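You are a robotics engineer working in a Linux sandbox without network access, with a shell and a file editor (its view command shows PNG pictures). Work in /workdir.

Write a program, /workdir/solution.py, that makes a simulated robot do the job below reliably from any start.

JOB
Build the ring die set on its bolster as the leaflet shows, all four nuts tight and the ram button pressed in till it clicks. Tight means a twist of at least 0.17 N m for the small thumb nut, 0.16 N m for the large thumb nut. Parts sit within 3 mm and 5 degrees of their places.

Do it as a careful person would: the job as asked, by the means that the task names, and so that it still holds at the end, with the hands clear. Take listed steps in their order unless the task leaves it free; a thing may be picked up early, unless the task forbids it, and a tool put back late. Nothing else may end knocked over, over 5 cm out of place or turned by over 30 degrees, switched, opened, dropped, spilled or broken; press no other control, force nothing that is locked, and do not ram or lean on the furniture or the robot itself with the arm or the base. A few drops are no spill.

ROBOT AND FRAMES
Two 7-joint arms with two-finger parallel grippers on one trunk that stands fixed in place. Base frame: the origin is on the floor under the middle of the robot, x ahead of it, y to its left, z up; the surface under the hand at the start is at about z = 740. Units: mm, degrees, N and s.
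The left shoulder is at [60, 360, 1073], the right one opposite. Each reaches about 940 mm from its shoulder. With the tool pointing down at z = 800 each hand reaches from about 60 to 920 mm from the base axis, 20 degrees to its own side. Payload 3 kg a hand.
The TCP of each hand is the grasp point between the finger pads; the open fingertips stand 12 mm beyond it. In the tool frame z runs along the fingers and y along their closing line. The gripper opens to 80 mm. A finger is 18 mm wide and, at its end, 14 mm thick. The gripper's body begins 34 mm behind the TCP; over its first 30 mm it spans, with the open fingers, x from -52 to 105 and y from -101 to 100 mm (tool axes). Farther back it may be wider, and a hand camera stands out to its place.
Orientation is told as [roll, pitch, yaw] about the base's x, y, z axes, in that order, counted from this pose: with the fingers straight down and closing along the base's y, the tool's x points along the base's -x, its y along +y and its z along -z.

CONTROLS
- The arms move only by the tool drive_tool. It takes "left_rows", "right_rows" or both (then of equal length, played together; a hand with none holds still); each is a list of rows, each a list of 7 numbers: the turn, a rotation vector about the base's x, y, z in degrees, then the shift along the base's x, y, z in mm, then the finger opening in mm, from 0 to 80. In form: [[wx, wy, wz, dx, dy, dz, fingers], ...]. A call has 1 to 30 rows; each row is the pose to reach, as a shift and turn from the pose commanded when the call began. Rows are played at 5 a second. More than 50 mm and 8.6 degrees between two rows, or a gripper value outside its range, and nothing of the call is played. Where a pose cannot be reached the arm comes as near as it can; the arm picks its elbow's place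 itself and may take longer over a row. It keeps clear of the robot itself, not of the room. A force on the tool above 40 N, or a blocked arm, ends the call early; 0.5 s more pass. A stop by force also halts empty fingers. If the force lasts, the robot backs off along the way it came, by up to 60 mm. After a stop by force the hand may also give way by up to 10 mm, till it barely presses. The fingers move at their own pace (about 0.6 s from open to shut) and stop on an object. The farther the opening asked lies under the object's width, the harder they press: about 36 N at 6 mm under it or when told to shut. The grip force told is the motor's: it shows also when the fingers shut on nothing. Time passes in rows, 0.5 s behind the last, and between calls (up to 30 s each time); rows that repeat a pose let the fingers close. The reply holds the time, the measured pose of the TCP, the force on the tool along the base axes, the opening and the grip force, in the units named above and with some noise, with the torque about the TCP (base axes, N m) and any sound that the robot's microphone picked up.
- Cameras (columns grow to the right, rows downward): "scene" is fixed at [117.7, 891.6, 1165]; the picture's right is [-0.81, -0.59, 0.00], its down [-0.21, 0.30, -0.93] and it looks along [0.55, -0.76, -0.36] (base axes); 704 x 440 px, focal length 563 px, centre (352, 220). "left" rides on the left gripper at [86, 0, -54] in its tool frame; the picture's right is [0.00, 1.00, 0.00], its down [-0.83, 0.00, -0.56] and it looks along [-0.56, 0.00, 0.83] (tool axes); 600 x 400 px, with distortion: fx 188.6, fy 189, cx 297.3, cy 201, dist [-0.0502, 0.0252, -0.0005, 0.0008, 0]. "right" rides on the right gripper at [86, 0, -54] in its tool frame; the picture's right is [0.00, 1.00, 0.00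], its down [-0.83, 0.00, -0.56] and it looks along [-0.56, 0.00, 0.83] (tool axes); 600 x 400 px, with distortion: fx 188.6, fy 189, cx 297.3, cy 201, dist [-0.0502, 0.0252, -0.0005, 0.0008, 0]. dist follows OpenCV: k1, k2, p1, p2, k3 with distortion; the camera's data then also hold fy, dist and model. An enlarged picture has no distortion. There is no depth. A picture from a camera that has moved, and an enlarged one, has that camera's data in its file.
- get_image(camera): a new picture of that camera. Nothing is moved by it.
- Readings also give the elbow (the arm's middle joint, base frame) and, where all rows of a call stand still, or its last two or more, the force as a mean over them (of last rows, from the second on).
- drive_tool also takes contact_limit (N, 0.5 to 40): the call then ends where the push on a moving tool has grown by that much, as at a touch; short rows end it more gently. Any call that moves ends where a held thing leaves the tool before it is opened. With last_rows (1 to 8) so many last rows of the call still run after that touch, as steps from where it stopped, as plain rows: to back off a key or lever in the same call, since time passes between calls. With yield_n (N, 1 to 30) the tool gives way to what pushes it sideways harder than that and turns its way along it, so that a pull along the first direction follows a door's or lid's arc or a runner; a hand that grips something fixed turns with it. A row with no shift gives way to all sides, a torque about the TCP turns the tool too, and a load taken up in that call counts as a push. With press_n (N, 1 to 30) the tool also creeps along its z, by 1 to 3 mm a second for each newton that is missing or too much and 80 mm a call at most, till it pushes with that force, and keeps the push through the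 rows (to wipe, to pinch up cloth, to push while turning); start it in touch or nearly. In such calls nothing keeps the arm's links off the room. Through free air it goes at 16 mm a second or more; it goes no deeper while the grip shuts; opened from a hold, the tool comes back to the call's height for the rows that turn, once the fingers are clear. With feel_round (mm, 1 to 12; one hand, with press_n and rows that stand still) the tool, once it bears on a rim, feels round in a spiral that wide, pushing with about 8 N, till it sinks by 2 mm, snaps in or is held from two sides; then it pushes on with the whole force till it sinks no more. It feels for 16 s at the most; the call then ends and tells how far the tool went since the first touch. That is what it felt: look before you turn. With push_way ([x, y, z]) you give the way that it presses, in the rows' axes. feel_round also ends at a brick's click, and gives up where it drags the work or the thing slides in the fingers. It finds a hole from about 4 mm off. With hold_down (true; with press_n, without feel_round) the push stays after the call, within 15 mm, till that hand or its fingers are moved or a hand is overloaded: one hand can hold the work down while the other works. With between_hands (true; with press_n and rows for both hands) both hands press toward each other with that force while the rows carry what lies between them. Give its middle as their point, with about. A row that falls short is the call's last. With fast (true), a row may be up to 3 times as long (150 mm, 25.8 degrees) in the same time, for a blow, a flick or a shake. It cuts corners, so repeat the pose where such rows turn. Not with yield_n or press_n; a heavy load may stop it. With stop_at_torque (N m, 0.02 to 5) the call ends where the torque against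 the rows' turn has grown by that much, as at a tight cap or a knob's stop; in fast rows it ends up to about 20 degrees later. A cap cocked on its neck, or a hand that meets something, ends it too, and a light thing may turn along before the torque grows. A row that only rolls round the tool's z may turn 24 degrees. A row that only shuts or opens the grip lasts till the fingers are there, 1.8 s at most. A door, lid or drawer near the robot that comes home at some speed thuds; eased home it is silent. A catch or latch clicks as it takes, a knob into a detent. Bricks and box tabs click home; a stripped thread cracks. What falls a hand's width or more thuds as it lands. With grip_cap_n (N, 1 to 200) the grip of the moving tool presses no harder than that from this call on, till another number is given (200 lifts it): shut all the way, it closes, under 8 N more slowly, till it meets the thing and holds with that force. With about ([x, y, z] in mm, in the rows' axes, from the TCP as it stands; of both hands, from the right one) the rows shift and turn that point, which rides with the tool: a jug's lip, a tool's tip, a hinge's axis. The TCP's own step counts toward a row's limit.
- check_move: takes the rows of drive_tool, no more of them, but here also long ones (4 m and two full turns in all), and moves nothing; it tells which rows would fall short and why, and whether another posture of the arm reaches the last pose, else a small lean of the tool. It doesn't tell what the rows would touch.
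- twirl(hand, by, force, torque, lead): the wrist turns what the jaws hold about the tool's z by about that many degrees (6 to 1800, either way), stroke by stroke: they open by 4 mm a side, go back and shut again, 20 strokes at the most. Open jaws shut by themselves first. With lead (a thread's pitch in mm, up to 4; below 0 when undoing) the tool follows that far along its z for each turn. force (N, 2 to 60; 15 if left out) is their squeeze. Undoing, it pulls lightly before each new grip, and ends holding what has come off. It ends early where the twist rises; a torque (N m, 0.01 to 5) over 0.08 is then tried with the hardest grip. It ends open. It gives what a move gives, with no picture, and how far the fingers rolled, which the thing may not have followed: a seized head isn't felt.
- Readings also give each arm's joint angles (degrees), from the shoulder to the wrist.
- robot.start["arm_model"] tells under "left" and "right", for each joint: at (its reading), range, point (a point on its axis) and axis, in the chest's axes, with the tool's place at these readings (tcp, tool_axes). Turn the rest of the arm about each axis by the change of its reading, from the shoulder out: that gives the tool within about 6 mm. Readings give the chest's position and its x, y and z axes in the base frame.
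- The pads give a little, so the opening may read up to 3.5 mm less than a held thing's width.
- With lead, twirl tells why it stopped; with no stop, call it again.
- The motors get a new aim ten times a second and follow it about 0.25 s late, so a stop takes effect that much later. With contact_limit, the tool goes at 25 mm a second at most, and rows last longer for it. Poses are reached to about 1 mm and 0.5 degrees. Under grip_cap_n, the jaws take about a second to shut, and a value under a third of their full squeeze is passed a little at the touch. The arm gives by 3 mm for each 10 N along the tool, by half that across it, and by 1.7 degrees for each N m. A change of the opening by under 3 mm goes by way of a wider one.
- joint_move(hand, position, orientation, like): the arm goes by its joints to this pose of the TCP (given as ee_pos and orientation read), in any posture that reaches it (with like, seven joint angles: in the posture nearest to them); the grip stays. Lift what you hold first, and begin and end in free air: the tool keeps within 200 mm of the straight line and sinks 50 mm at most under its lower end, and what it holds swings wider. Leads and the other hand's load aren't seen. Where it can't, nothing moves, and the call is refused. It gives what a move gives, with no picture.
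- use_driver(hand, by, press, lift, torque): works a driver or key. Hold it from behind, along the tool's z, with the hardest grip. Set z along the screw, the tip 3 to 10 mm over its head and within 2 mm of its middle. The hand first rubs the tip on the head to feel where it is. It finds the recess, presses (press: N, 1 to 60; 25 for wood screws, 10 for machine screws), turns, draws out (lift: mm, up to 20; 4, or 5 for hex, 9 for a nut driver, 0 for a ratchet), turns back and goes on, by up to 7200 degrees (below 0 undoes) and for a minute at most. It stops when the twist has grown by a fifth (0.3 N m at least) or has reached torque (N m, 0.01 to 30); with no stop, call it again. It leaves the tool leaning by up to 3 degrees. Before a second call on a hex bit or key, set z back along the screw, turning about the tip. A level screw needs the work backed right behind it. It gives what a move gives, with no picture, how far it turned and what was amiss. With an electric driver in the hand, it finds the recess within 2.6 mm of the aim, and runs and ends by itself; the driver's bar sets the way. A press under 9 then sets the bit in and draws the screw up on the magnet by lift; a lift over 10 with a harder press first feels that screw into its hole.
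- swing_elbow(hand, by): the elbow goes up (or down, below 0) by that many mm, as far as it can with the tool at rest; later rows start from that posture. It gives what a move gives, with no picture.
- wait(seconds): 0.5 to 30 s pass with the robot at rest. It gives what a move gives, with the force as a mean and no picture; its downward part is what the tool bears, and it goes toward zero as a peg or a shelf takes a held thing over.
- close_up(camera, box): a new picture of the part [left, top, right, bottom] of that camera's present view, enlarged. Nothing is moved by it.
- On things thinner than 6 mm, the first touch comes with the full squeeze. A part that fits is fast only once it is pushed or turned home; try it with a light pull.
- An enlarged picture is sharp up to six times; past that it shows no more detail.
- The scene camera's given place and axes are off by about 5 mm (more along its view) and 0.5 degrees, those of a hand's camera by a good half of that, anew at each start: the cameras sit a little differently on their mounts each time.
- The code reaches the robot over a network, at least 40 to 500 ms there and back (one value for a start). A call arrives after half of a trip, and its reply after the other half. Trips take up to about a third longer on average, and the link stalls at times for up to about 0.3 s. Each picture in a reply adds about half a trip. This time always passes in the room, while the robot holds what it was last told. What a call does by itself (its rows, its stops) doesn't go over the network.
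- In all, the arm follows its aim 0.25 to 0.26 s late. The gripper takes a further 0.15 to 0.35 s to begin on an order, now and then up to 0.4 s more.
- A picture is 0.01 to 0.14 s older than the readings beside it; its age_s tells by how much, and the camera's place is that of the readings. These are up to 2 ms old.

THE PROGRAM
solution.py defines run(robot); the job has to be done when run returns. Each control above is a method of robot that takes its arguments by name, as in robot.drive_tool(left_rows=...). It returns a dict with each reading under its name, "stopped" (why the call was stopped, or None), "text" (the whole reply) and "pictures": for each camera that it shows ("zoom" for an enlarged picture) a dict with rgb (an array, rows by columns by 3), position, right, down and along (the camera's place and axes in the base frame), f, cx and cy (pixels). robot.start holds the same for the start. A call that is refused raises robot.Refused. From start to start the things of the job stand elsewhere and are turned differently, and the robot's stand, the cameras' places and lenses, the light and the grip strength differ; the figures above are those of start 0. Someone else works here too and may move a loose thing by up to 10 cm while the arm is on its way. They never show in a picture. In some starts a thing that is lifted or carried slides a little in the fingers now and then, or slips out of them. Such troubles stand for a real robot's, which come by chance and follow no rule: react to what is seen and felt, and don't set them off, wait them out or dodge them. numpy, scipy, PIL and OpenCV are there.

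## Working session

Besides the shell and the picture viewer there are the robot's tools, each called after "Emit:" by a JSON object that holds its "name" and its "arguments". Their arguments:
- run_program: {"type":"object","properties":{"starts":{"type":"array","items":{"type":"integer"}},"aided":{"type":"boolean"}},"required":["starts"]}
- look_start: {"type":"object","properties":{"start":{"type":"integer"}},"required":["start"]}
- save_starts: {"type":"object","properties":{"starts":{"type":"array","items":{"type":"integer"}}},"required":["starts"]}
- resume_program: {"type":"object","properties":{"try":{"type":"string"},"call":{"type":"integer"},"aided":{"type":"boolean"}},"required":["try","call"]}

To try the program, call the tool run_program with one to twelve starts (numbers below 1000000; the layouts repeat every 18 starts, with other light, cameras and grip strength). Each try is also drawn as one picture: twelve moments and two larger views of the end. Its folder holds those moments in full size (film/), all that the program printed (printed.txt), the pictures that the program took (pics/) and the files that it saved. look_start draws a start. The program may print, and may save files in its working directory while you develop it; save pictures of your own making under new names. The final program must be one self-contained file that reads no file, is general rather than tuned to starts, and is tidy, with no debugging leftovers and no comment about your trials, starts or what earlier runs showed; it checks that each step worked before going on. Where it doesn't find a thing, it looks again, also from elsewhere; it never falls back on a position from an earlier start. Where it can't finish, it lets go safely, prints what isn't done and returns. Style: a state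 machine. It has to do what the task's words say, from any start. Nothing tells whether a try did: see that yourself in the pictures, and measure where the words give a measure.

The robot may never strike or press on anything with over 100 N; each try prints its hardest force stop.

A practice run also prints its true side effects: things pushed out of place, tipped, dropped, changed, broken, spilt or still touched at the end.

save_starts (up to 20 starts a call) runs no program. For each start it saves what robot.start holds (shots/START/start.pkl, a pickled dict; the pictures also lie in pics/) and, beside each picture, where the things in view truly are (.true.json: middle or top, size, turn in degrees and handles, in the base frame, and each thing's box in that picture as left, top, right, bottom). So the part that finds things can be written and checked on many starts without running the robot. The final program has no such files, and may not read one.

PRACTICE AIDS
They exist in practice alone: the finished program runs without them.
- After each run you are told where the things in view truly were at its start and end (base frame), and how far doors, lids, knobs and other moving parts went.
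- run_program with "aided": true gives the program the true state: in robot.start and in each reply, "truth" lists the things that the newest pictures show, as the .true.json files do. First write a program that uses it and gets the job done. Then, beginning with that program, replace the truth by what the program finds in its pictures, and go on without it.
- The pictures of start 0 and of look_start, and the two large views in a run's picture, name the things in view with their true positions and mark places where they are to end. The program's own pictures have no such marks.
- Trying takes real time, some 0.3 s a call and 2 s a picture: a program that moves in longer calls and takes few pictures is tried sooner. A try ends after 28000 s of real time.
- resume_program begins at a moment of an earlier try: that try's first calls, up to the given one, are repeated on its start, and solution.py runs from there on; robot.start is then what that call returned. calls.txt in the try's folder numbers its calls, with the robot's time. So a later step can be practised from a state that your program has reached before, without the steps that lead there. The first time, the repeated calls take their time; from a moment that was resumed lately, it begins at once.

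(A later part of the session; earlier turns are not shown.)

Emit:
{"name": "run_program", "arguments": {"starts": [397,400,403,404,407,409,1234,5679,9012,24681,77777,500000]}}

```text
start 397: the program ran to its end; ended at 1414 s after 537 calls; force stops 0; side effects: none; picture: runs/029_start397/film.png
truly, at the start (base frame, mm): core rod middle [465.0, -46.0, 779.0], turned 11.0 degrees; pressure pad middle [487.0, 7.0, 745.0], turned -92.0 degrees; lower punch middle [486.0, 94.0, 765.0], turned 149.0 degrees; clamp strap middle [676.0, 238.0, 744.0], turned -125.0 degrees; die spring middle [555.0, -170.0, 761.0], turned -16.0 degrees; guide bush middle [788.0, -168.0, 748.0], turned 67.0 degrees; stop collar middle [732.0, 36.0, 757.0], turned 44.0 degrees; die spring middle [678.0, -53.0, 761.0], turned 95.0 degrees; guide bush middle [405.0, -155.0, 748.0], turned 66.0 degrees; stop collar middle [425.0, 89.0, 757.0], turned -8.0 degrees; die plate middle [506.0, 235.0, 746.0], turned -16.0 degrees; ring die middle [684.0, -167.0, 752.0], turned 50.0 degrees; top plate middle [464.0, 492.0, 745.0], turned -73.0 degrees; upper punch middle [667.0, -103.0, 764.0], turned -2.0 degrees; ram button middle [622.0, -275.0, 771.0], turned -166.0 degrees; small thumb nut middle [779.0, -274.0, 748.0], turned -147.0 degrees
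truly, at the end (base frame, mm): core rod middle [616.0, 85.0, 791.0], turned -29.0 degrees; pressure pad middle [615.0, 84.0, 765.0], turned -110.0 degrees; lower punch middle [615.0, 85.0, 795.0], turned 177.0 degrees; clamp strap middle [615.0, 84.0, 782.0], turned -90.0 degrees; die spring middle [615.0, 26.0, 781.0], turned -16.0 degrees; guide bush middle [615.0, 143.0, 810.0], turned 66.0 degrees; stop collar middle [615.0, 143.0, 836.0], turned 44.0 degrees; die spring middle [616.0, 142.0, 781.0], turned 94.0 degrees; guide bush middle [615.0, 27.0, 810.0], turned 70.0 degrees; stop collar middle [615.0, 26.0, 836.0], turned -8.0 degrees; die plate middle [615.0, 85.0, 813.0], turned 90.0 degrees; ring die middle [616.0, 84.0, 819.0], turned 10.0 degrees; top plate middle [616.0, 85.0, 858.0], turned -90.0 degrees; upper punch middle [616.0, 84.0, 851.0], turned -6.0 degrees; ram button middle [616.0, 84.0, 878.0], turned -165.0 degrees; small thumb nut middle [661.0, 85.0, 793.0], turned -175.0 degrees
The small thumb nut stands a twist of 0.24 N m.
The small thumb nut stands a twist of 0.32 N m.
The large thumb nut stands a twist of 0.27 N m.
The large thumb nut stands a twist of 0.23 N m.
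The ring die set is built.

start 400: the program ran to its end; ended at 1468 s after 504 calls; force stops 1, the hardest at 40 N; side effects: none; picture: runs/029_start400/film.png
truly, at the start (base frame, mm): core rod middle [502.0, -65.0, 779.0], turned 100.0 degrees; pressure pad middle [550.0, -231.0, 745.0], turned -122.0 degrees; lower punch middle [441.0, 51.0, 765.0], turned 159.0 degrees; clamp strap middle [654.0, 209.0, 744.0], turned 124.0 degrees; die spring middle [542.0, -126.0, 761.0], turned 139.0 degrees; guide bush middle [342.0, -74.0, 748.0], turned -42.0 degrees; stop collar middle [707.0, 72.0, 757.0], turned 99.0 degrees; die spring middle [768.0, -185.0, 761.0], turned -71.0 degrees; guide bush middle [659.0, -229.0, 748.0], turned 148.0 degrees; stop collar middle [851.0, -328.0, 757.0], turned -146.0 degrees; die plate middle [482.0, 268.0, 746.0], turned 165.0 degrees; ring die middle [522.0, 52.0, 752.0], turned 79.0 degrees; top plate middle [697.0, 425.0, 745.0], turned 90.0 degrees; upper punch middle [796.0, -236.0, 764.0], turned 12.0 degrees; ram button middle [550.0, -347.0, 771.0], turned 178.0 degrees; small thumb nut middle [616.0, -146.0, 748.0], turned -7.0 degrees
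truly, at the end (base frame, mm): core rod middle [616.0, 35.0, 792.0], turned 72.0 degrees; pressure pad middle [616.0, 34.0, 765.0], turned -113.0 degrees; lower punch middle [615.0, 35.0, 795.0], turned 157.0 degrees; clamp strap middle [615.0, 34.0, 782.0], turned 90.0 degrees; die spring middle [614.0, 93.0, 781.0], turned 159.0 degrees; guide bush middle [615.0, 93.0, 810.0], turned -41.0 degrees; stop collar middle [615.0, 93.0, 836.0], turned 90.0 degrees; die spring middle [614.0, -23.0, 781.0], turned -79.0 degrees; guide bush middle [615.0, -23.0, 810.0], turned 143.0 degrees; stop collar middle [614.0, -23.0, 836.0], turned -151.0 degrees; die plate middle [615.0, 36.0, 813.0], turned 90.0 degrees; ring die middle [615.0, 35.0, 819.0], turned 128.0 degrees; top plate middle [615.0, 35.0, 858.0], turned 90.0 degrees; upper punch middle [616.0, 35.0, 851.0], turned 9.0 degrees; ram button middle [616.0, 35.0, 878.0], turned 177.0 degrees; small thumb nut middle [661.0, 35.0, 793.0], turned -65.0 degrees
The small thumb nut stands a twist of 0.23 N m.
The small thumb nut stands a twist of 0.23 N m.
The top plate slipped out of the fingers.
The top plate slipped out of the fingers.
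The large thumb nut stands a twist of 0.25 N m.
The large thumb nut stands a twist of 0.41 N m.
The ring die set is built.

start 403: the program ran to its end; ended at 1639 s after 529 calls; force stops 0; side effects: none; picture: runs/029_start403/film.png
truly, at the start (base frame, mm): core rod middle [473.0, -127.0, 779.0], turned -112.0 degrees; pressure pad middle [798.0, -292.0, 745.0], turned 105.0 degrees; lower punch middle [741.0, -125.0, 765.0], turned 105.0 degrees; clamp strap middle [655.0, 179.0, 744.0], turned -94.0 degrees; die spring middle [578.0, -340.0, 761.0], turned -5.0 degrees; guide bush middle [690.0, -324.0, 748.0], turned -160.0 degrees; stop collar middle [556.0, -200.0, 757.0], turned 148.0 degrees; die spring middle [558.0, -102.0, 761.0], turned 176.0 degrees; guide bush middle [651.0, -94.0, 748.0], turned 176.0 degrees; stop collar middle [496.0, -61.0, 757.0], turned -144.0 degrees; die plate middle [620.0, 288.0, 746.0], turned -6.0 degrees; ring die middle [778.0, 30.0, 752.0], turned -73.0 degrees; top plate middle [888.0, 448.0, 745.0], turned 5.0 degrees; upper punch middle [636.0, -154.0, 764.0], turned 108.0 degrees; ram button middle [578.0, -397.0, 771.0], turned 178.0 degrees; small thumb nut middle [830.0, -239.0, 748.0], turned -2.0 degrees
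truly, at the end (base frame, mm): core rod middle [665.0, 35.0, 792.0], turned -153.0 degrees; pressure pad middle [665.0, 35.0, 765.0], turned 154.0 degrees; lower punch middle [665.0, 35.0, 795.0], turned 110.0 degrees; clamp strap middle [666.0, 35.0, 782.0], turned -90.0 degrees; die spring middle [666.0, -23.0, 781.0], turned -4.0 degrees; guide bush middle [665.0, -23.0, 810.0], turned 179.0 degrees; stop collar middle [665.0, -23.0, 836.0], turned 146.0 degrees; die spring middle [664.0, 93.0, 781.0], turned 156.0 degrees; guide bush middle [665.0, 93.0, 810.0], turned 176.0 degrees; stop collar middle [665.0, 93.0, 836.0], turned -146.0 degrees; die plate middle [665.0, 35.0, 813.0], turned -90.0 degrees; ring die middle [665.0, 35.0, 819.0], turned -50.0 degrees; top plate middle [665.0, 35.0, 858.0], turned -90.0 degrees; upper punch middle [666.0, 35.0, 851.0], turned 105.0 degrees; ram button middle [666.0, 35.0, 878.0], turned 175.0 degrees; small thumb nut middle [619.0, 35.0, 793.0], turned 9.0 degrees
The small thumb nut stands a twist of 0.27 N m.
The small thumb nut stands a twist of 0.25 N m.
The large thumb nut stands a twist of 0.28 N m.
The large thumb nut stands a twist of 0.30 N m.
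The ring die set is built.

start 404: the program ran to its end; ended at 1639 s after 540 calls; force stops 0; side effects: none; picture: runs/029_start404/film.png
truly, at the start (base frame, mm): core rod middle [648.0, -219.0, 779.0], turned 37.0 degrees; pressure pad middle [489.0, -127.0, 745.0], turned 162.0 degrees; lower punch middle [420.0, -272.0, 765.0], turned -91.0 degrees; clamp strap middle [451.0, -40.0, 744.0], turned 87.0 degrees; die spring middle [870.0, -317.0, 761.0], turned 32.0 degrees; guide bush middle [739.0, -342.0, 748.0], turned -150.0 degrees; stop collar middle [486.0, -428.0, 757.0], turned 68.0 degrees; die spring middle [742.0, -187.0, 761.0], turned -32.0 degrees; guide bush middle [485.0, -220.0, 748.0], turned 139.0 degrees; stop collar middle [584.0, -339.0, 757.0], turned 159.0 degrees; die plate middle [843.0, 268.0, 746.0], turned 0.0 degrees; ring die middle [759.0, -22.0, 752.0], turned -150.0 degrees; top plate middle [532.0, 314.0, 745.0], turned 67.0 degrees; upper punch middle [770.0, -533.0, 764.0], turned 5.0 degrees; ram button middle [590.0, -540.0, 771.0], turned -169.0 degrees; small thumb nut middle [855.0, -414.0, 748.0], turned 168.0 degrees
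truly, at the end (base frame, mm): core rod middle [615.0, -115.0, 791.0], turned 9.0 degrees; pressure pad middle [615.0, -114.0, 765.0], turned 146.0 degrees; lower punch middle [615.0, -115.0, 795.0], turned -88.0 degrees; clamp strap middle [615.0, -115.0, 782.0], turned 90.0 degrees; die spring middle [615.0, -174.0, 781.0], turned 25.0 degrees; guide bush middle [615.0, -173.0, 810.0], turned -149.0 degrees; stop collar middle [615.0, -173.0, 836.0], turned 68.0 degrees; die spring middle [615.0, -57.0, 781.0], turned -27.0 degrees; guide bush middle [615.0, -57.0, 810.0], turned 139.0 degrees; stop collar middle [615.0, -57.0, 836.0], turned 167.0 degrees; die plate middle [615.0, -115.0, 813.0], turned -90.0 degrees; ring die middle [615.0, -115.0, 819.0], turned 168.0 degrees; top plate middle [615.0, -115.0, 858.0], turned -90.0 degrees; upper punch middle [615.0, -115.0, 851.0], turned 54.0 degrees; ram button middle [615.0, -115.0, 878.0], turned -170.0 degrees; small thumb nut middle [569.0, -115.0, 793.0], turned 112.0 degrees
The small thumb nut stands a twist of 0.23 N m.
The small thumb nut stands a twist of 0.25 N m.
The large thumb nut stands a twist of 0.28 N m.
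The large thumb nut slipped out of the fingers.
The large thumb nut stands a twist of 0.27 N m.
The upper punch slipped out of the fingers.
The ring die set is built.

start 407: the program ran to its end; ended at 1459 s after 522 calls; force stops 0; side effects: none; picture: runs/029_start407/film.png
truly, at the start (base frame, mm): core rod middle [372.0, -22.0, 779.0], turned 67.0 degrees; pressure pad middle [688.0, -263.0, 745.0], turned 172.0 degrees; lower punch middle [583.0, -53.0, 765.0], turned -35.0 degrees; clamp strap middle [752.0, 67.0, 744.0], turned -170.0 degrees; die spring middle [482.0, -347.0, 761.0], turned -178.0 degrees; guide bush middle [511.0, 155.0, 748.0], turned 107.0 degrees; stop collar middle [638.0, -152.0, 757.0], turned 62.0 degrees; die spring middle [642.0, -88.0, 761.0], turned 134.0 degrees; guide bush middle [857.0, -255.0, 748.0], turned 0.0 degrees; stop collar middle [382.0, -241.0, 757.0], turned 115.0 degrees; die plate middle [373.0, 198.0, 746.0], turned -161.0 degrees; ring die middle [735.0, -422.0, 752.0], turned 92.0 degrees; top plate middle [703.0, 255.0, 745.0], turned -25.0 degrees; upper punch middle [758.0, -192.0, 764.0], turned -67.0 degrees; ram button middle [552.0, -227.0, 771.0], turned 174.0 degrees; small thumb nut middle [781.0, -240.0, 748.0], turned -175.0 degrees
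truly, at the end (base frame, mm): core rod middle [615.0, 85.0, 792.0], turned 106.0 degrees; pressure pad middle [615.0, 85.0, 765.0], turned -138.0 degrees; lower punch middle [615.0, 85.0, 795.0], turned -38.0 degrees; clamp strap middle [615.0, 86.0, 782.0], turned -90.0 degrees; die spring middle [615.0, 28.0, 781.0], turned 179.0 degrees; guide bush middle [615.0, 143.0, 810.0], turned 109.0 degrees; stop collar middle [615.0, 143.0, 836.0], turned 64.0 degrees; die spring middle [615.0, 143.0, 781.0], turned 130.0 degrees; guide bush middle [615.0, 27.0, 810.0], turned 0.0 degrees; stop collar middle [615.0, 27.0, 836.0], turned 112.0 degrees; die plate middle [615.0, 86.0, 813.0], turned -90.0 degrees; ring die middle [615.0, 86.0, 819.0], turned 132.0 degrees; top plate middle [615.0, 85.0, 858.0], turned -90.0 degrees; upper punch middle [616.0, 85.0, 851.0], turned -68.0 degrees; ram button middle [616.0, 85.0, 878.0], turned 172.0 degrees; small thumb nut middle [661.0, 85.0, 793.0], turned -138.0 degrees
The small thumb nut stands a twist of 0.25 N m.
The small thumb nut stands a twist of 0.26 N m.
The large thumb nut stands a twist of 0.40 N m.
The large thumb nut stands a twist of 0.27 N m.
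The ring die set is built.

start 409: the program ran to its end; ended at 1600 s after 591 calls; force stops 0; side effects: none; picture: runs/029_start409/film.png
truly, at the start (base frame, mm): core rod middle [916.0, -220.0, 779.0], turned -19.0 degrees; pressure pad middle [489.0, 100.0, 745.0], turned -164.0 degrees; lower punch middle [707.0, -25.0, 765.0], turned -64.0 degrees; clamp strap middle [507.0, 209.0, 744.0], turned -170.0 degrees; die spring middle [861.0, -159.0, 761.0], turned 74.0 degrees; guide bush middle [610.0, 218.0, 748.0], turned -42.0 degrees; stop collar middle [841.0, 28.0, 757.0], turned 157.0 degrees; die spring middle [767.0, 9.0, 761.0], turned -131.0 degrees; guide bush middle [572.0, -252.0, 748.0], turned 15.0 degrees; stop collar middle [638.0, 0.0, 757.0], turned 49.0 degrees; die plate middle [781.0, 415.0, 746.0], turned 16.0 degrees; ring die middle [481.0, -192.0, 752.0], turned 128.0 degrees; top plate middle [567.0, 523.0, 745.0], turned 99.0 degrees; upper punch middle [696.0, -209.0, 764.0], turned 173.0 degrees; ram button middle [794.0, -278.0, 771.0], turned -179.0 degrees; small thumb nut middle [553.0, -52.0, 748.0], turned 2.0 degrees
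truly, at the end (base frame, mm): core rod middle [715.0, 134.0, 792.0], turned 24.0 degrees; pressure pad middle [715.0, 135.0, 765.0], turned -151.0 degrees; lower punch middle [715.0, 135.0, 795.0], turned -53.0 degrees; clamp strap middle [715.0, 135.0, 782.0], turned -91.0 degrees; die spring middle [715.0, 77.0, 781.0], turned 90.0 degrees; guide bush middle [715.0, 192.0, 810.0], turned -22.0 degrees; stop collar middle [715.0, 76.0, 836.0], turned 152.0 degrees; die spring middle [715.0, 193.0, 781.0], turned -143.0 degrees; guide bush middle [715.0, 77.0, 810.0], turned 34.0 degrees; stop collar middle [715.0, 192.0, 836.0], turned 66.0 degrees; die plate middle [715.0, 134.0, 813.0], turned -90.0 degrees; ring die middle [715.0, 134.0, 819.0], turned 167.0 degrees; top plate middle [715.0, 134.0, 858.0], turned 90.0 degrees; upper punch middle [716.0, 135.0, 851.0], turned 172.0 degrees; ram button middle [716.0, 135.0, 878.0], turned -180.0 degrees; small thumb nut middle [669.0, 135.0, 793.0], turned -26.0 degrees
The small thumb nut stands a twist of 0.23 N m.
The small thumb nut stands a twist of 0.24 N m.
The large thumb nut stands a twist of 0.25 N m.
The large thumb nut stands a twist of 0.26 N m.
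The ring die set is built.

start 1234: the program ran to its end; ended at 2047 s after 829 calls; force stops 0; side effects: none; picture: runs/029_start1234/film.png
truly, at the start (base frame, mm): core rod middle [488.0, 168.0, 779.0], turned 68.0 degrees; pressure pad middle [499.0, 41.0, 745.0], turned 32.0 degrees; lower punch middle [618.0, -37.0, 765.0], turned -125.0 degrees; clamp strap middle [441.0, 219.0, 744.0], turned 91.0 degrees; die spring middle [823.0, -61.0, 761.0], turned 7.0 degrees; guide bush middle [753.0, 145.0, 748.0], turned -53.0 degrees; stop collar middle [749.0, -274.0, 757.0], turned 175.0 degrees; die spring middle [404.0, -59.0, 761.0], turned -168.0 degrees; guide bush middle [561.0, -268.0, 748.0], turned 145.0 degrees; stop collar middle [507.0, -90.0, 757.0], turned -75.0 degrees; die plate middle [550.0, 436.0, 746.0], turned 61.0 degrees; ring die middle [465.0, 107.0, 752.0], turned 63.0 degrees; top plate middle [626.0, 657.0, 745.0], turned -41.0 degrees; upper punch middle [681.0, -32.0, 764.0], turned -21.0 degrees; ram button middle [609.0, -196.0, 771.0], turned -171.0 degrees; small thumb nut middle [757.0, -156.0, 748.0], turned 118.0 degrees
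truly, at the end (base frame, mm): core rod middle [615.0, 185.0, 791.0], turned 102.0 degrees; pressure pad middle [615.0, 185.0, 765.0], turned 35.0 degrees; lower punch middle [615.0, 185.0, 795.0], turned -123.0 degrees; clamp strap middle [616.0, 185.0, 782.0], turned 90.0 degrees; die spring middle [615.0, 127.0, 781.0], turned 1.0 degrees; guide bush middle [615.0, 243.0, 810.0], turned -56.0 degrees; stop collar middle [616.0, 127.0, 836.0], turned 155.0 degrees; die spring middle [615.0, 243.0, 781.0], turned -146.0 degrees; guide bush middle [615.0, 127.0, 810.0], turned 125.0 degrees; stop collar middle [616.0, 243.0, 836.0], turned -78.0 degrees; die plate middle [615.0, 185.0, 813.0], turned -90.0 degrees; ring die middle [615.0, 185.0, 819.0], turned 24.0 degrees; top plate middle [615.0, 185.0, 858.0], turned -90.0 degrees; upper punch middle [615.0, 185.0, 851.0], turned -23.0 degrees; ram button middle [615.0, 185.0, 878.0], turned -175.0 degrees; small thumb nut middle [661.0, 185.0, 793.0], turned 82.0 degrees
The small thumb nut stands a twist of 0.21 N m.
The small thumb nut stands a twist of 0.21 N m.
The die spring slipped out of the fingers.
The die spring slipped out of the fingers.
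The large thumb nut stands a twist of 0.30 N m.
The large thumb nut stands a twist of 0.29 N m.
The ring die set is built.

start 5679: the program ran to its end; ended at 1692 s after 620 calls; force stops 0; side effects: none; picture: runs/029_start5679/film.png
truly, at the start (base frame, mm): core rod middle [736.0, -259.0, 779.0], turned -176.0 degrees; pressure pad middle [575.0, -389.0, 745.0], turned 81.0 degrees; lower punch middle [439.0, -134.0, 765.0], turned -84.0 degrees; clamp strap middle [613.0, 281.0, 744.0], turned 5.0 degrees; die spring middle [522.0, -314.0, 761.0], turned -7.0 degrees; guide bush middle [448.0, 157.0, 748.0], turned -55.0 degrees; stop collar middle [716.0, 70.0, 757.0], turned 113.0 degrees; die spring middle [525.0, -44.0, 761.0], turned 40.0 degrees; guide bush middle [825.0, -208.0, 748.0], turned 23.0 degrees; stop collar middle [647.0, -67.0, 757.0], turned -20.0 degrees; die plate middle [494.0, 475.0, 746.0], turned -43.0 degrees; ring die middle [616.0, -208.0, 752.0], turned 130.0 degrees; top plate middle [718.0, 508.0, 745.0], turned -179.0 degrees; upper punch middle [550.0, -160.0, 764.0], turned 49.0 degrees; ram button middle [667.0, -360.0, 771.0], turned -150.0 degrees; small thumb nut middle [732.0, -42.0, 748.0], turned -86.0 degrees
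truly, at the end (base frame, mm): core rod middle [615.0, 86.0, 792.0], turned -125.0 degrees; pressure pad middle [615.0, 85.0, 765.0], turned 66.0 degrees; lower punch middle [615.0, 85.0, 795.0], turned -83.0 degrees; clamp strap middle [616.0, 86.0, 782.0], turned 90.0 degrees; die spring middle [616.0, 27.0, 781.0], turned -10.0 degrees; guide bush middle [615.0, 143.0, 810.0], turned -61.0 degrees; stop collar middle [615.0, 143.0, 836.0], turned 101.0 degrees; die spring middle [615.0, 142.0, 781.0], turned 16.0 degrees; guide bush middle [615.0, 27.0, 810.0], turned 18.0 degrees; stop collar middle [615.0, 27.0, 836.0], turned -19.0 degrees; die plate middle [616.0, 84.0, 813.0], turned -90.0 degrees; ring die middle [616.0, 85.0, 819.0], turned 180.0 degrees; top plate middle [615.0, 85.0, 858.0], turned 90.0 degrees; upper punch middle [616.0, 85.0, 851.0], turned 46.0 degrees; ram button middle [616.0, 85.0, 878.0], turned -150.0 degrees; small thumb nut middle [661.0, 85.0, 793.0], turned -116.0 degrees
The small thumb nut stands a twist of 0.25 N m.
The small thumb nut slipped out of the fingers.
The small thumb nut stands a twist of 0.27 N m.
The large thumb nut stands a twist of 0.26 N m.
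The large thumb nut stands a twist of 0.34 N m.
The ring die set is built.

start 9012: the program ran to its end; ended at 1492 s after 541 calls; force stops 0; side effects: none; picture: runs/029_start9012/film.png
truly, at the start (base frame, mm): core rod middle [798.0, -100.0, 779.0], turned -160.0 degrees; pressure pad middle [409.0, -35.0, 745.0], turned 101.0 degrees; lower punch middle [528.0, -139.0, 765.0], turned -77.0 degrees; clamp strap middle [731.0, 364.0, 744.0], turned 34.0 degrees; die spring middle [748.0, 42.0, 761.0], turned -118.0 degrees; guide bush middle [576.0, -206.0, 748.0], turned -162.0 degrees; stop collar middle [804.0, -193.0, 757.0], turned 74.0 degrees; die spring middle [468.0, -20.0, 761.0], turned -26.0 degrees; guide bush middle [693.0, -138.0, 748.0], turned -88.0 degrees; stop collar middle [370.0, -125.0, 757.0], turned -82.0 degrees; die plate middle [658.0, 520.0, 746.0], turned 42.0 degrees; ring die middle [447.0, 221.0, 752.0], turned -130.0 degrees; top plate middle [499.0, 368.0, 745.0], turned 99.0 degrees; upper punch middle [545.0, -2.0, 764.0], turned 96.0 degrees; ram button middle [658.0, -200.0, 771.0], turned 177.0 degrees; small thumb nut middle [622.0, 14.0, 748.0], turned 36.0 degrees
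truly, at the end (base frame, mm): core rod middle [615.0, 185.0, 792.0], turned -110.0 degrees; pressure pad middle [616.0, 185.0, 765.0], turned 99.0 degrees; lower punch middle [615.0, 185.0, 795.0], turned -78.0 degrees; clamp strap middle [616.0, 186.0, 782.0], turned 90.0 degrees; die spring middle [614.0, 243.0, 781.0], turned -137.0 degrees; guide bush middle [615.0, 127.0, 810.0], turned -164.0 degrees; stop collar middle [615.0, 127.0, 836.0], turned 55.0 degrees; die spring middle [615.0, 127.0, 781.0], turned -23.0 degrees; guide bush middle [615.0, 243.0, 810.0], turned -108.0 degrees; stop collar middle [616.0, 243.0, 836.0], turned -84.0 degrees; die plate middle [616.0, 185.0, 813.0], turned -90.0 degrees; ring die middle [615.0, 185.0, 819.0], turned -98.0 degrees; top plate middle [616.0, 185.0, 858.0], turned 90.0 degrees; upper punch middle [616.0, 185.0, 851.0], turned 93.0 degrees; ram button middle [616.0, 185.0, 878.0], turned 175.0 degrees; small thumb nut middle [661.0, 185.0, 793.0], turned 38.0 degrees
The small thumb nut stands a twist of 0.23 N m.
The small thumb nut stands a twist of 0.23 N m.
The large thumb nut stands a twist of 0.24 N m.
The large thumb nut stands a twist of 0.23 N m.
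The ring die set is built.

start 24681: the program ran to its end; ended at 1785 s after 666 calls; force stops 0; side effects: none; picture: runs/029_start24681/film.png
truly, at the start (base frame, mm): core rod middle [658.0, -432.0, 779.0], turned 157.0 degrees; pressure pad middle [695.0, -273.0, 745.0], turned 36.0 degrees; lower punch middle [435.0, -273.0, 765.0], turned 22.0 degrees; clamp strap middle [536.0, 235.0, 744.0], turned 92.0 degrees; die spring middle [520.0, 7.0, 761.0], turned -2.0 degrees; guide bush middle [397.0, 76.0, 748.0], turned 103.0 degrees; stop collar middle [535.0, -90.0, 757.0], turned 43.0 degrees; die spring middle [404.0, -151.0, 761.0], turned -10.0 degrees; guide bush middle [723.0, -201.0, 748.0], turned -47.0 degrees; stop collar middle [717.0, -88.0, 757.0], turned 105.0 degrees; die plate middle [736.0, 175.0, 746.0], turned 84.0 degrees; ring die middle [490.0, 95.0, 752.0], turned -60.0 degrees; top plate middle [739.0, 444.0, 745.0], turned 146.0 degrees; upper punch middle [791.0, -193.0, 764.0], turned 159.0 degrees; ram button middle [522.0, -239.0, 771.0], turned -143.0 degrees; small thumb nut middle [751.0, 3.0, 748.0], turned 130.0 degrees
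truly, at the end (base frame, mm): core rod middle [615.0, 85.0, 792.0], turned -154.0 degrees; pressure pad middle [615.0, 85.0, 765.0], turned 34.0 degrees; lower punch middle [616.0, 85.0, 795.0], turned 20.0 degrees; clamp strap middle [616.0, 85.0, 782.0], turned 90.0 degrees; die spring middle [615.0, 143.0, 781.0], turned -6.0 degrees; guide bush middle [615.0, 143.0, 810.0], turned 106.0 degrees; stop collar middle [615.0, 143.0, 836.0], turned 45.0 degrees; die spring middle [615.0, 27.0, 781.0], turned -7.0 degrees; guide bush middle [615.0, 27.0, 810.0], turned -44.0 degrees; stop collar middle [615.0, 27.0, 836.0], turned 130.0 degrees; die plate middle [616.0, 85.0, 813.0], turned 90.0 degrees; ring die middle [616.0, 84.0, 819.0], turned -75.0 degrees; top plate middle [615.0, 85.0, 858.0], turned 90.0 degrees; upper punch middle [616.0, 85.0, 851.0], turned 164.0 degrees; ram button middle [616.0, 85.0, 878.0], turned -142.0 degrees; small thumb nut middle [661.0, 85.0, 793.0], turned 98.0 degrees
The small thumb nut stands a twist of 0.23 N m.
The small thumb nut stands a twist of 0.23 N m.
The large thumb nut stands a twist of 0.32 N m.
The large thumb nut stands a twist of 0.23 N m.
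The ring die set is built.

start 77777: the program ran to its end; ended at 1847 s after 627 calls; force stops 0; side effects: none; picture: runs/029_start77777/film.png
truly, at the start (base frame, mm): core rod middle [959.0, -309.0, 779.0], turned 144.0 degrees; pressure pad middle [801.0, 81.0, 745.0], turned -94.0 degrees; lower punch middle [801.0, -25.0, 765.0], turned 126.0 degrees; clamp strap middle [828.0, 402.0, 744.0], turned -71.0 degrees; die spring middle [440.0, -398.0, 761.0], turned 143.0 degrees; guide bush middle [674.0, -103.0, 748.0], turned 173.0 degrees; stop collar middle [416.0, -66.0, 757.0], turned -69.0 degrees; die spring middle [477.0, -190.0, 761.0], turned -34.0 degrees; guide bush middle [488.0, -50.0, 748.0], turned 60.0 degrees; stop collar middle [722.0, -395.0, 757.0], turned -7.0 degrees; die plate middle [439.0, 123.0, 746.0], turned 67.0 degrees; ring die middle [746.0, -461.0, 752.0], turned -118.0 degrees; top plate middle [590.0, 338.0, 745.0], turned -164.0 degrees; upper punch middle [747.0, -176.0, 764.0], turned 64.0 degrees; ram button middle [732.0, -260.0, 771.0], turned 175.0 degrees; small thumb nut middle [733.0, -339.0, 748.0], turned -59.0 degrees
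truly, at the end (base frame, mm): core rod middle [665.0, 35.0, 792.0], turned -174.0 degrees; pressure pad middle [665.0, 35.0, 765.0], turned -118.0 degrees; lower punch middle [665.0, 35.0, 795.0], turned 82.0 degrees; clamp strap middle [666.0, 36.0, 782.0], turned -90.0 degrees; die spring middle [665.0, -24.0, 781.0], turned 141.0 degrees; guide bush middle [665.0, 93.0, 810.0], turned -177.0 degrees; stop collar middle [665.0, 92.0, 836.0], turned -75.0 degrees; die spring middle [665.0, 93.0, 781.0], turned -14.0 degrees; guide bush middle [665.0, -23.0, 810.0], turned 67.0 degrees; stop collar middle [665.0, -24.0, 836.0], turned -4.0 degrees; die plate middle [665.0, 35.0, 813.0], turned 90.0 degrees; ring die middle [665.0, 35.0, 819.0], turned -157.0 degrees; top plate middle [665.0, 35.0, 858.0], turned 90.0 degrees; upper punch middle [666.0, 35.0, 851.0], turned 66.0 degrees; ram button middle [666.0, 35.0, 878.0], turned 177.0 degrees; small thumb nut middle [619.0, 35.0, 793.0], turned -129.0 degrees
The lower punch slipped out of the fingers.
The lower punch slipped out of the fingers.
The small thumb nut stands a twist of 0.23 N m.
The small thumb nut stands a twist of 0.23 N m.
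The large thumb nut stands a twist of 0.29 N m.
The large thumb nut stands a twist of 0.33 N m.
The ring die set is built.

start 500000: the program ran to its end; ended at 1564 s after 553 calls; force stops 0; side effects: none; picture: runs/029_start500000/film.png
truly, at the start (base frame, mm): core rod middle [870.0, -223.0, 779.0], turned 143.0 degrees; pressure pad middle [553.0, -305.0, 745.0], turned 82.0 degrees; lower punch middle [532.0, 210.0, 765.0], turned -70.0 degrees; clamp strap middle [472.0, 203.0, 744.0], turned -8.0 degrees; die spring middle [520.0, 33.0, 761.0], turned 69.0 degrees; guide bush middle [805.0, 139.0, 748.0], turned -71.0 degrees; stop collar middle [461.0, 60.0, 757.0], turned 132.0 degrees; die spring middle [633.0, -12.0, 761.0], turned 53.0 degrees; guide bush middle [673.0, -98.0, 748.0], turned 66.0 degrees; stop collar middle [657.0, -340.0, 757.0], turned 10.0 degrees; die plate middle [812.0, 550.0, 746.0], turned -3.0 degrees; ring die middle [694.0, -33.0, 752.0], turned 169.0 degrees; top plate middle [627.0, 506.0, 745.0], turned 81.0 degrees; upper punch middle [568.0, -84.0, 764.0], turned 156.0 degrees; ram button middle [767.0, -126.0, 771.0], turned 163.0 degrees; small thumb nut middle [566.0, -16.0, 748.0], turned 171.0 degrees
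truly, at the end (base frame, mm): core rod middle [665.0, 135.0, 792.0], turned -168.0 degrees; pressure pad middle [665.0, 135.0, 765.0], turned 86.0 degrees; lower punch middle [665.0, 135.0, 795.0], turned -74.0 degrees; clamp strap middle [665.0, 135.0, 782.0], turned 90.0 degrees; die spring middle [665.0, 78.0, 781.0], turned 72.0 degrees; guide bush middle [665.0, 193.0, 810.0], turned -71.0 degrees; stop collar middle [665.0, 193.0, 836.0], turned 129.0 degrees; die spring middle [665.0, 194.0, 781.0], turned 56.0 degrees; guide bush middle [665.0, 77.0, 810.0], turned 66.0 degrees; stop collar middle [664.0, 77.0, 836.0], turned -89.0 degrees; die plate middle [665.0, 135.0, 813.0], turned -90.0 degrees; ring die middle [665.0, 135.0, 819.0], turned 152.0 degrees; top plate middle [665.0, 135.0, 858.0], turned -90.0 degrees; upper punch middle [666.0, 135.0, 851.0], turned 154.0 degrees; ram button middle [666.0, 135.0, 878.0], turned 165.0 degrees; small thumb nut middle [711.0, 135.0, 793.0], turned -162.0 degrees
The small thumb nut stands a twist of 0.23 N m.
The small thumb nut stands a twist of 0.27 N m.
The stop collar slipped out of the fingers.
The stop collar slipped out of the fingers.
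The large thumb nut stands a twist of 0.28 N m.
The large thumb nut stands a twist of 0.24 N m.
The ring die set is built.
```

```bash
cd /workdir/runs; ls 029_start400 029_start400/film; ls 029_start400/pics | wc -l; grep -n -i 'force\b.*40\|above 40\|stopped\|left the tool' 029_start400/calls.txt | cut -c1-260 | head -40; head -3 029_start400/calls.txt | cut -c1-300
```

```text
029_start400:
calls.txt
film
film.png
pics
printed.txt
solution.py

029_start400/film:
00_0s.png
01_33s.png
02_69s.png
03_151s.png
04_215s.png
05_316s.png
06_478s.png
07_684s.png
08_902s.png
09_1120s.png
10_1321s.png
11_1468s.png
240
1 2.9 s drive_tool
2 5.8 s drive_tool
3 6.0 s close_up
```

View /workdir/runs/029_start400/film.png

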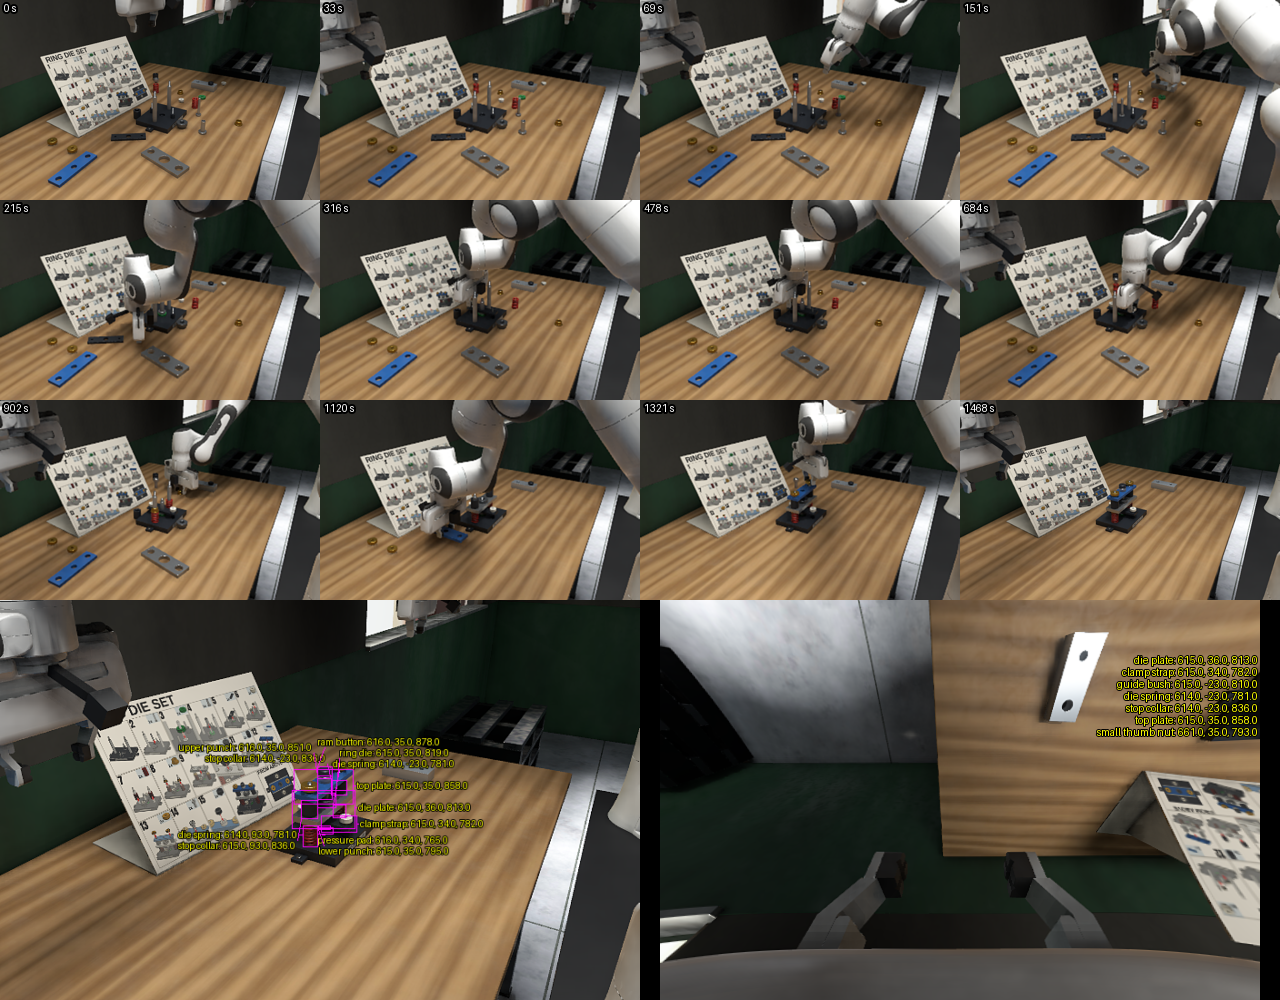

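```bash
cd /workdir/runs; awk '{ $1="";$2="";$3=""; print}' 029_start400/calls.txt | sort | uniq -c | sort -rn | head; ls 029_start400/pics | tail -50 | tr '\n' ' '; cat 029_start400/pics/$(ls 029_start400/pics | grep json | tail -1)
cat > /tmp/ends.py <<'EOF'
import glob,os
from PIL import Image,ImageDraw
S=[397,400,403,404,407,409,1234,5679,9012,24681,77777,500000]
W,H=480,320
M=Image.new('RGB',(4*W,3*H))
for i,s in enumerate(S):
    f=sorted(glob.glob(f'/workdir/runs/029_start{s}/pics/*.png')+glob.glob(f'/workdir/runs/029_start{s}/pics/*.jpg'))
    im=Image.open(f[-1]).convert('RGB').resize((W,H),Image.LANCZOS)
    ImageDraw.Draw(im).text((5,5),f"{s} {os.path.basename(f[-1])}",fill='yellow')
    M.paste(im,(i%4*W,i//4*H))
M.save('/workdir/pics/ends029.png')
EOF
python3 /tmp/ends.py
```

```text
    384    drive_tool
    117    close_up
      3    check_move
422_zoom.json 422_zoom.png 424_zoom.json 424_zoom.png 428_zoom.json 428_zoom.png 432_zoom.json 432_zoom.png 434_zoom.json 434_zoom.png 436_zoom.json 436_zoom.png 440_zoom.json 440_zoom.png 444_zoom.json 444_zoom.png 451_zoom.json 451_zoom.png 453_zoom.json 453_zoom.png 457_zoom.json 457_zoom.png 460_zoom.json 460_zoom.png 488_zoom.json 488_zoom.png 491_zoom.json 491_zoom.png 495_zoom.json 495_zoom.png 499_zoom.json 499_zoom.png 529_zoom.json 529_zoom.png 532_zoom.json 532_zoom.png 536_zoom.json 536_zoom.png 539_zoom.json 539_zoom.png 544_zoom.json 544_zoom.png 546_zoom.json 546_zoom.png 550_zoom.json 550_zoom.png 553_zoom.json 553_zoom.png 558_zoom.json 558_zoom.png {"position": [535.7, 4.9, 976.6], "right": [-0.3406, 0.9402, 0.0012], "down": [0.7775, 0.281, 0.5626], "along": [0.5286, 0.1926, -0.8267], "f": 1028.1, "cx": 288.2, "cy": 27.3, "age_s": 0.025}
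```

View /workdir/pics/ends029.png

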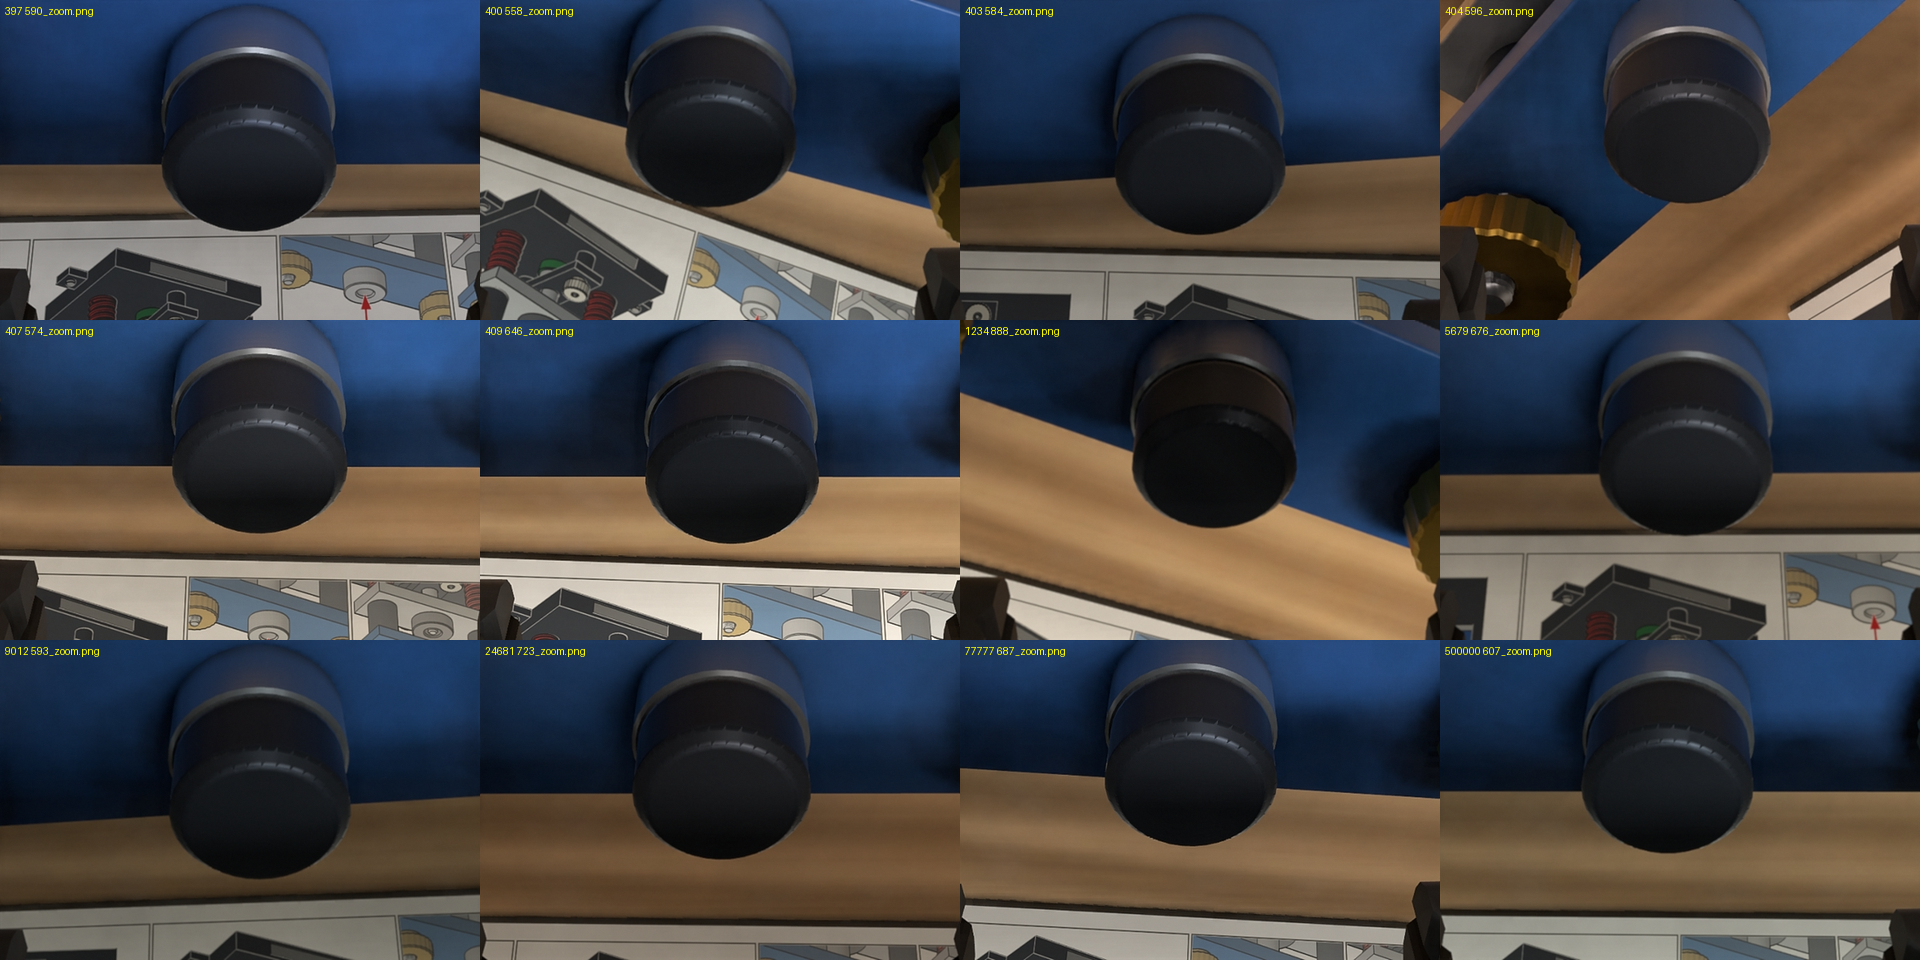

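```bash
cat > /tmp/ends2.py <<'EOF'
import glob,os
import numpy as np
from PIL import Image,ImageDraw
from scipy import ndimage
S=[397,400,403,404,407,409,1234,5679,9012,24681,77777,500000]
W,H=480,400
M=Image.new('RGB',(4*W,3*H))
for i,s in enumerate(S):
    f=sorted(glob.glob(f'/workdir/runs/029_start{s}/film/*.png'))
    im=Image.open(f[-1]).convert('RGB')
    a=np.asarray(im).astype(float)
    blue=((a[...,2]>a[...,0]*1.7)&(a[...,2]>70)).astype(float)
    red=((a[...,0]>a[...,1]*2.2)&(a[...,0]>50)).astype(float)
    sc=ndimage.uniform_filter(blue,40)*np.roll(ndimage.uniform_filter(red,50),-50,0)
    y,x=np.unravel_index(sc.argmax(),sc.shape)
    im=im.crop((x-96,y-55,x+96,y+105)).resize((W,H),Image.LANCZOS)
    ImageDraw.Draw(im).text((5,5),f"{s} {os.path.basename(f[-1])}",fill='yellow')
    M.paste(im,(i%4*W,i//4*H))
M.save('/workdir/pics/ends029b.png')
EOF
python3 /tmp/ends2.py; cd /workdir/runs; sed -n 355,420p 029_start400/calls.txt | tr '\n' ';'
```

```text
355 1055.2 s drive_tool;356 1056.7 s drive_tool;357 1057.0 s close_up;358 1063.0 s drive_tool;359 1064.3 s drive_tool;360 1068.1 s drive_tool;361 1068.3 s close_up;362 1069.7 s drive_tool;363 1072.3 s drive_tool;364 1074.0 s drive_tool;365 1074.2 s close_up;366 1076.6 s drive_tool;367 1078.6 s drive_tool;368 1078.8 s close_up;369 1084.2 s drive_tool;370 1084.3 s close_up;371 1086.9 s drive_tool;372 1087.1 s close_up;373 1088.6 s drive_tool;374 1091.1 s drive_tool;375 1093.0 s drive_tool;376 1093.2 s close_up;377 1095.3 s drive_tool;378 1101.5 s drive_tool;379 1103.5 s drive_tool;380 1103.7 s close_up;381 1108.8 s drive_tool;382 1109.1 s close_up;383 1111.6 s drive_tool;384 1111.8 s close_up;385 1113.3 s drive_tool;386 1115.8 s drive_tool;387 1117.6 s drive_tool;388 1117.8 s close_up;389 1119.8 s drive_tool;390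 1125.3 s drive_tool;391 1125.5 s close_up;392 1128.6 s drive_tool;393 1135.8 s drive_tool;394 1136.7 s drive_tool;395 1139.2 s drive_tool;396 1140.6 s drive_tool;397 1142.1 s drive_tool;398 1142.3 s close_up;399 1147.5 s drive_tool;400 1147.7 s close_up;401 1149.2 s drive_tool;402 1151.7 s drive_tool;403 1153.4 s drive_tool;404 1153.6 s close_up;405 1155.7 s drive_tool;406 1163.1 s drive_tool;407 1163.3 s close_up;408 1165.6 s drive_tool;409 1173.2 s drive_tool;410 1178.5 s drive_tool;411 1183.5 s drive_tool;412 1188.8 s drive_tool;413 1193.5 s drive_tool;414 1198.8 s drive_tool;415 1204.2 s drive_tool;416 1209.3 s drive_tool;417 1213.8 s drive_tool;418 1219.0 s drive_tool;419 1224.1 s drive_tool;420 1229.3 s drive_tool;
```

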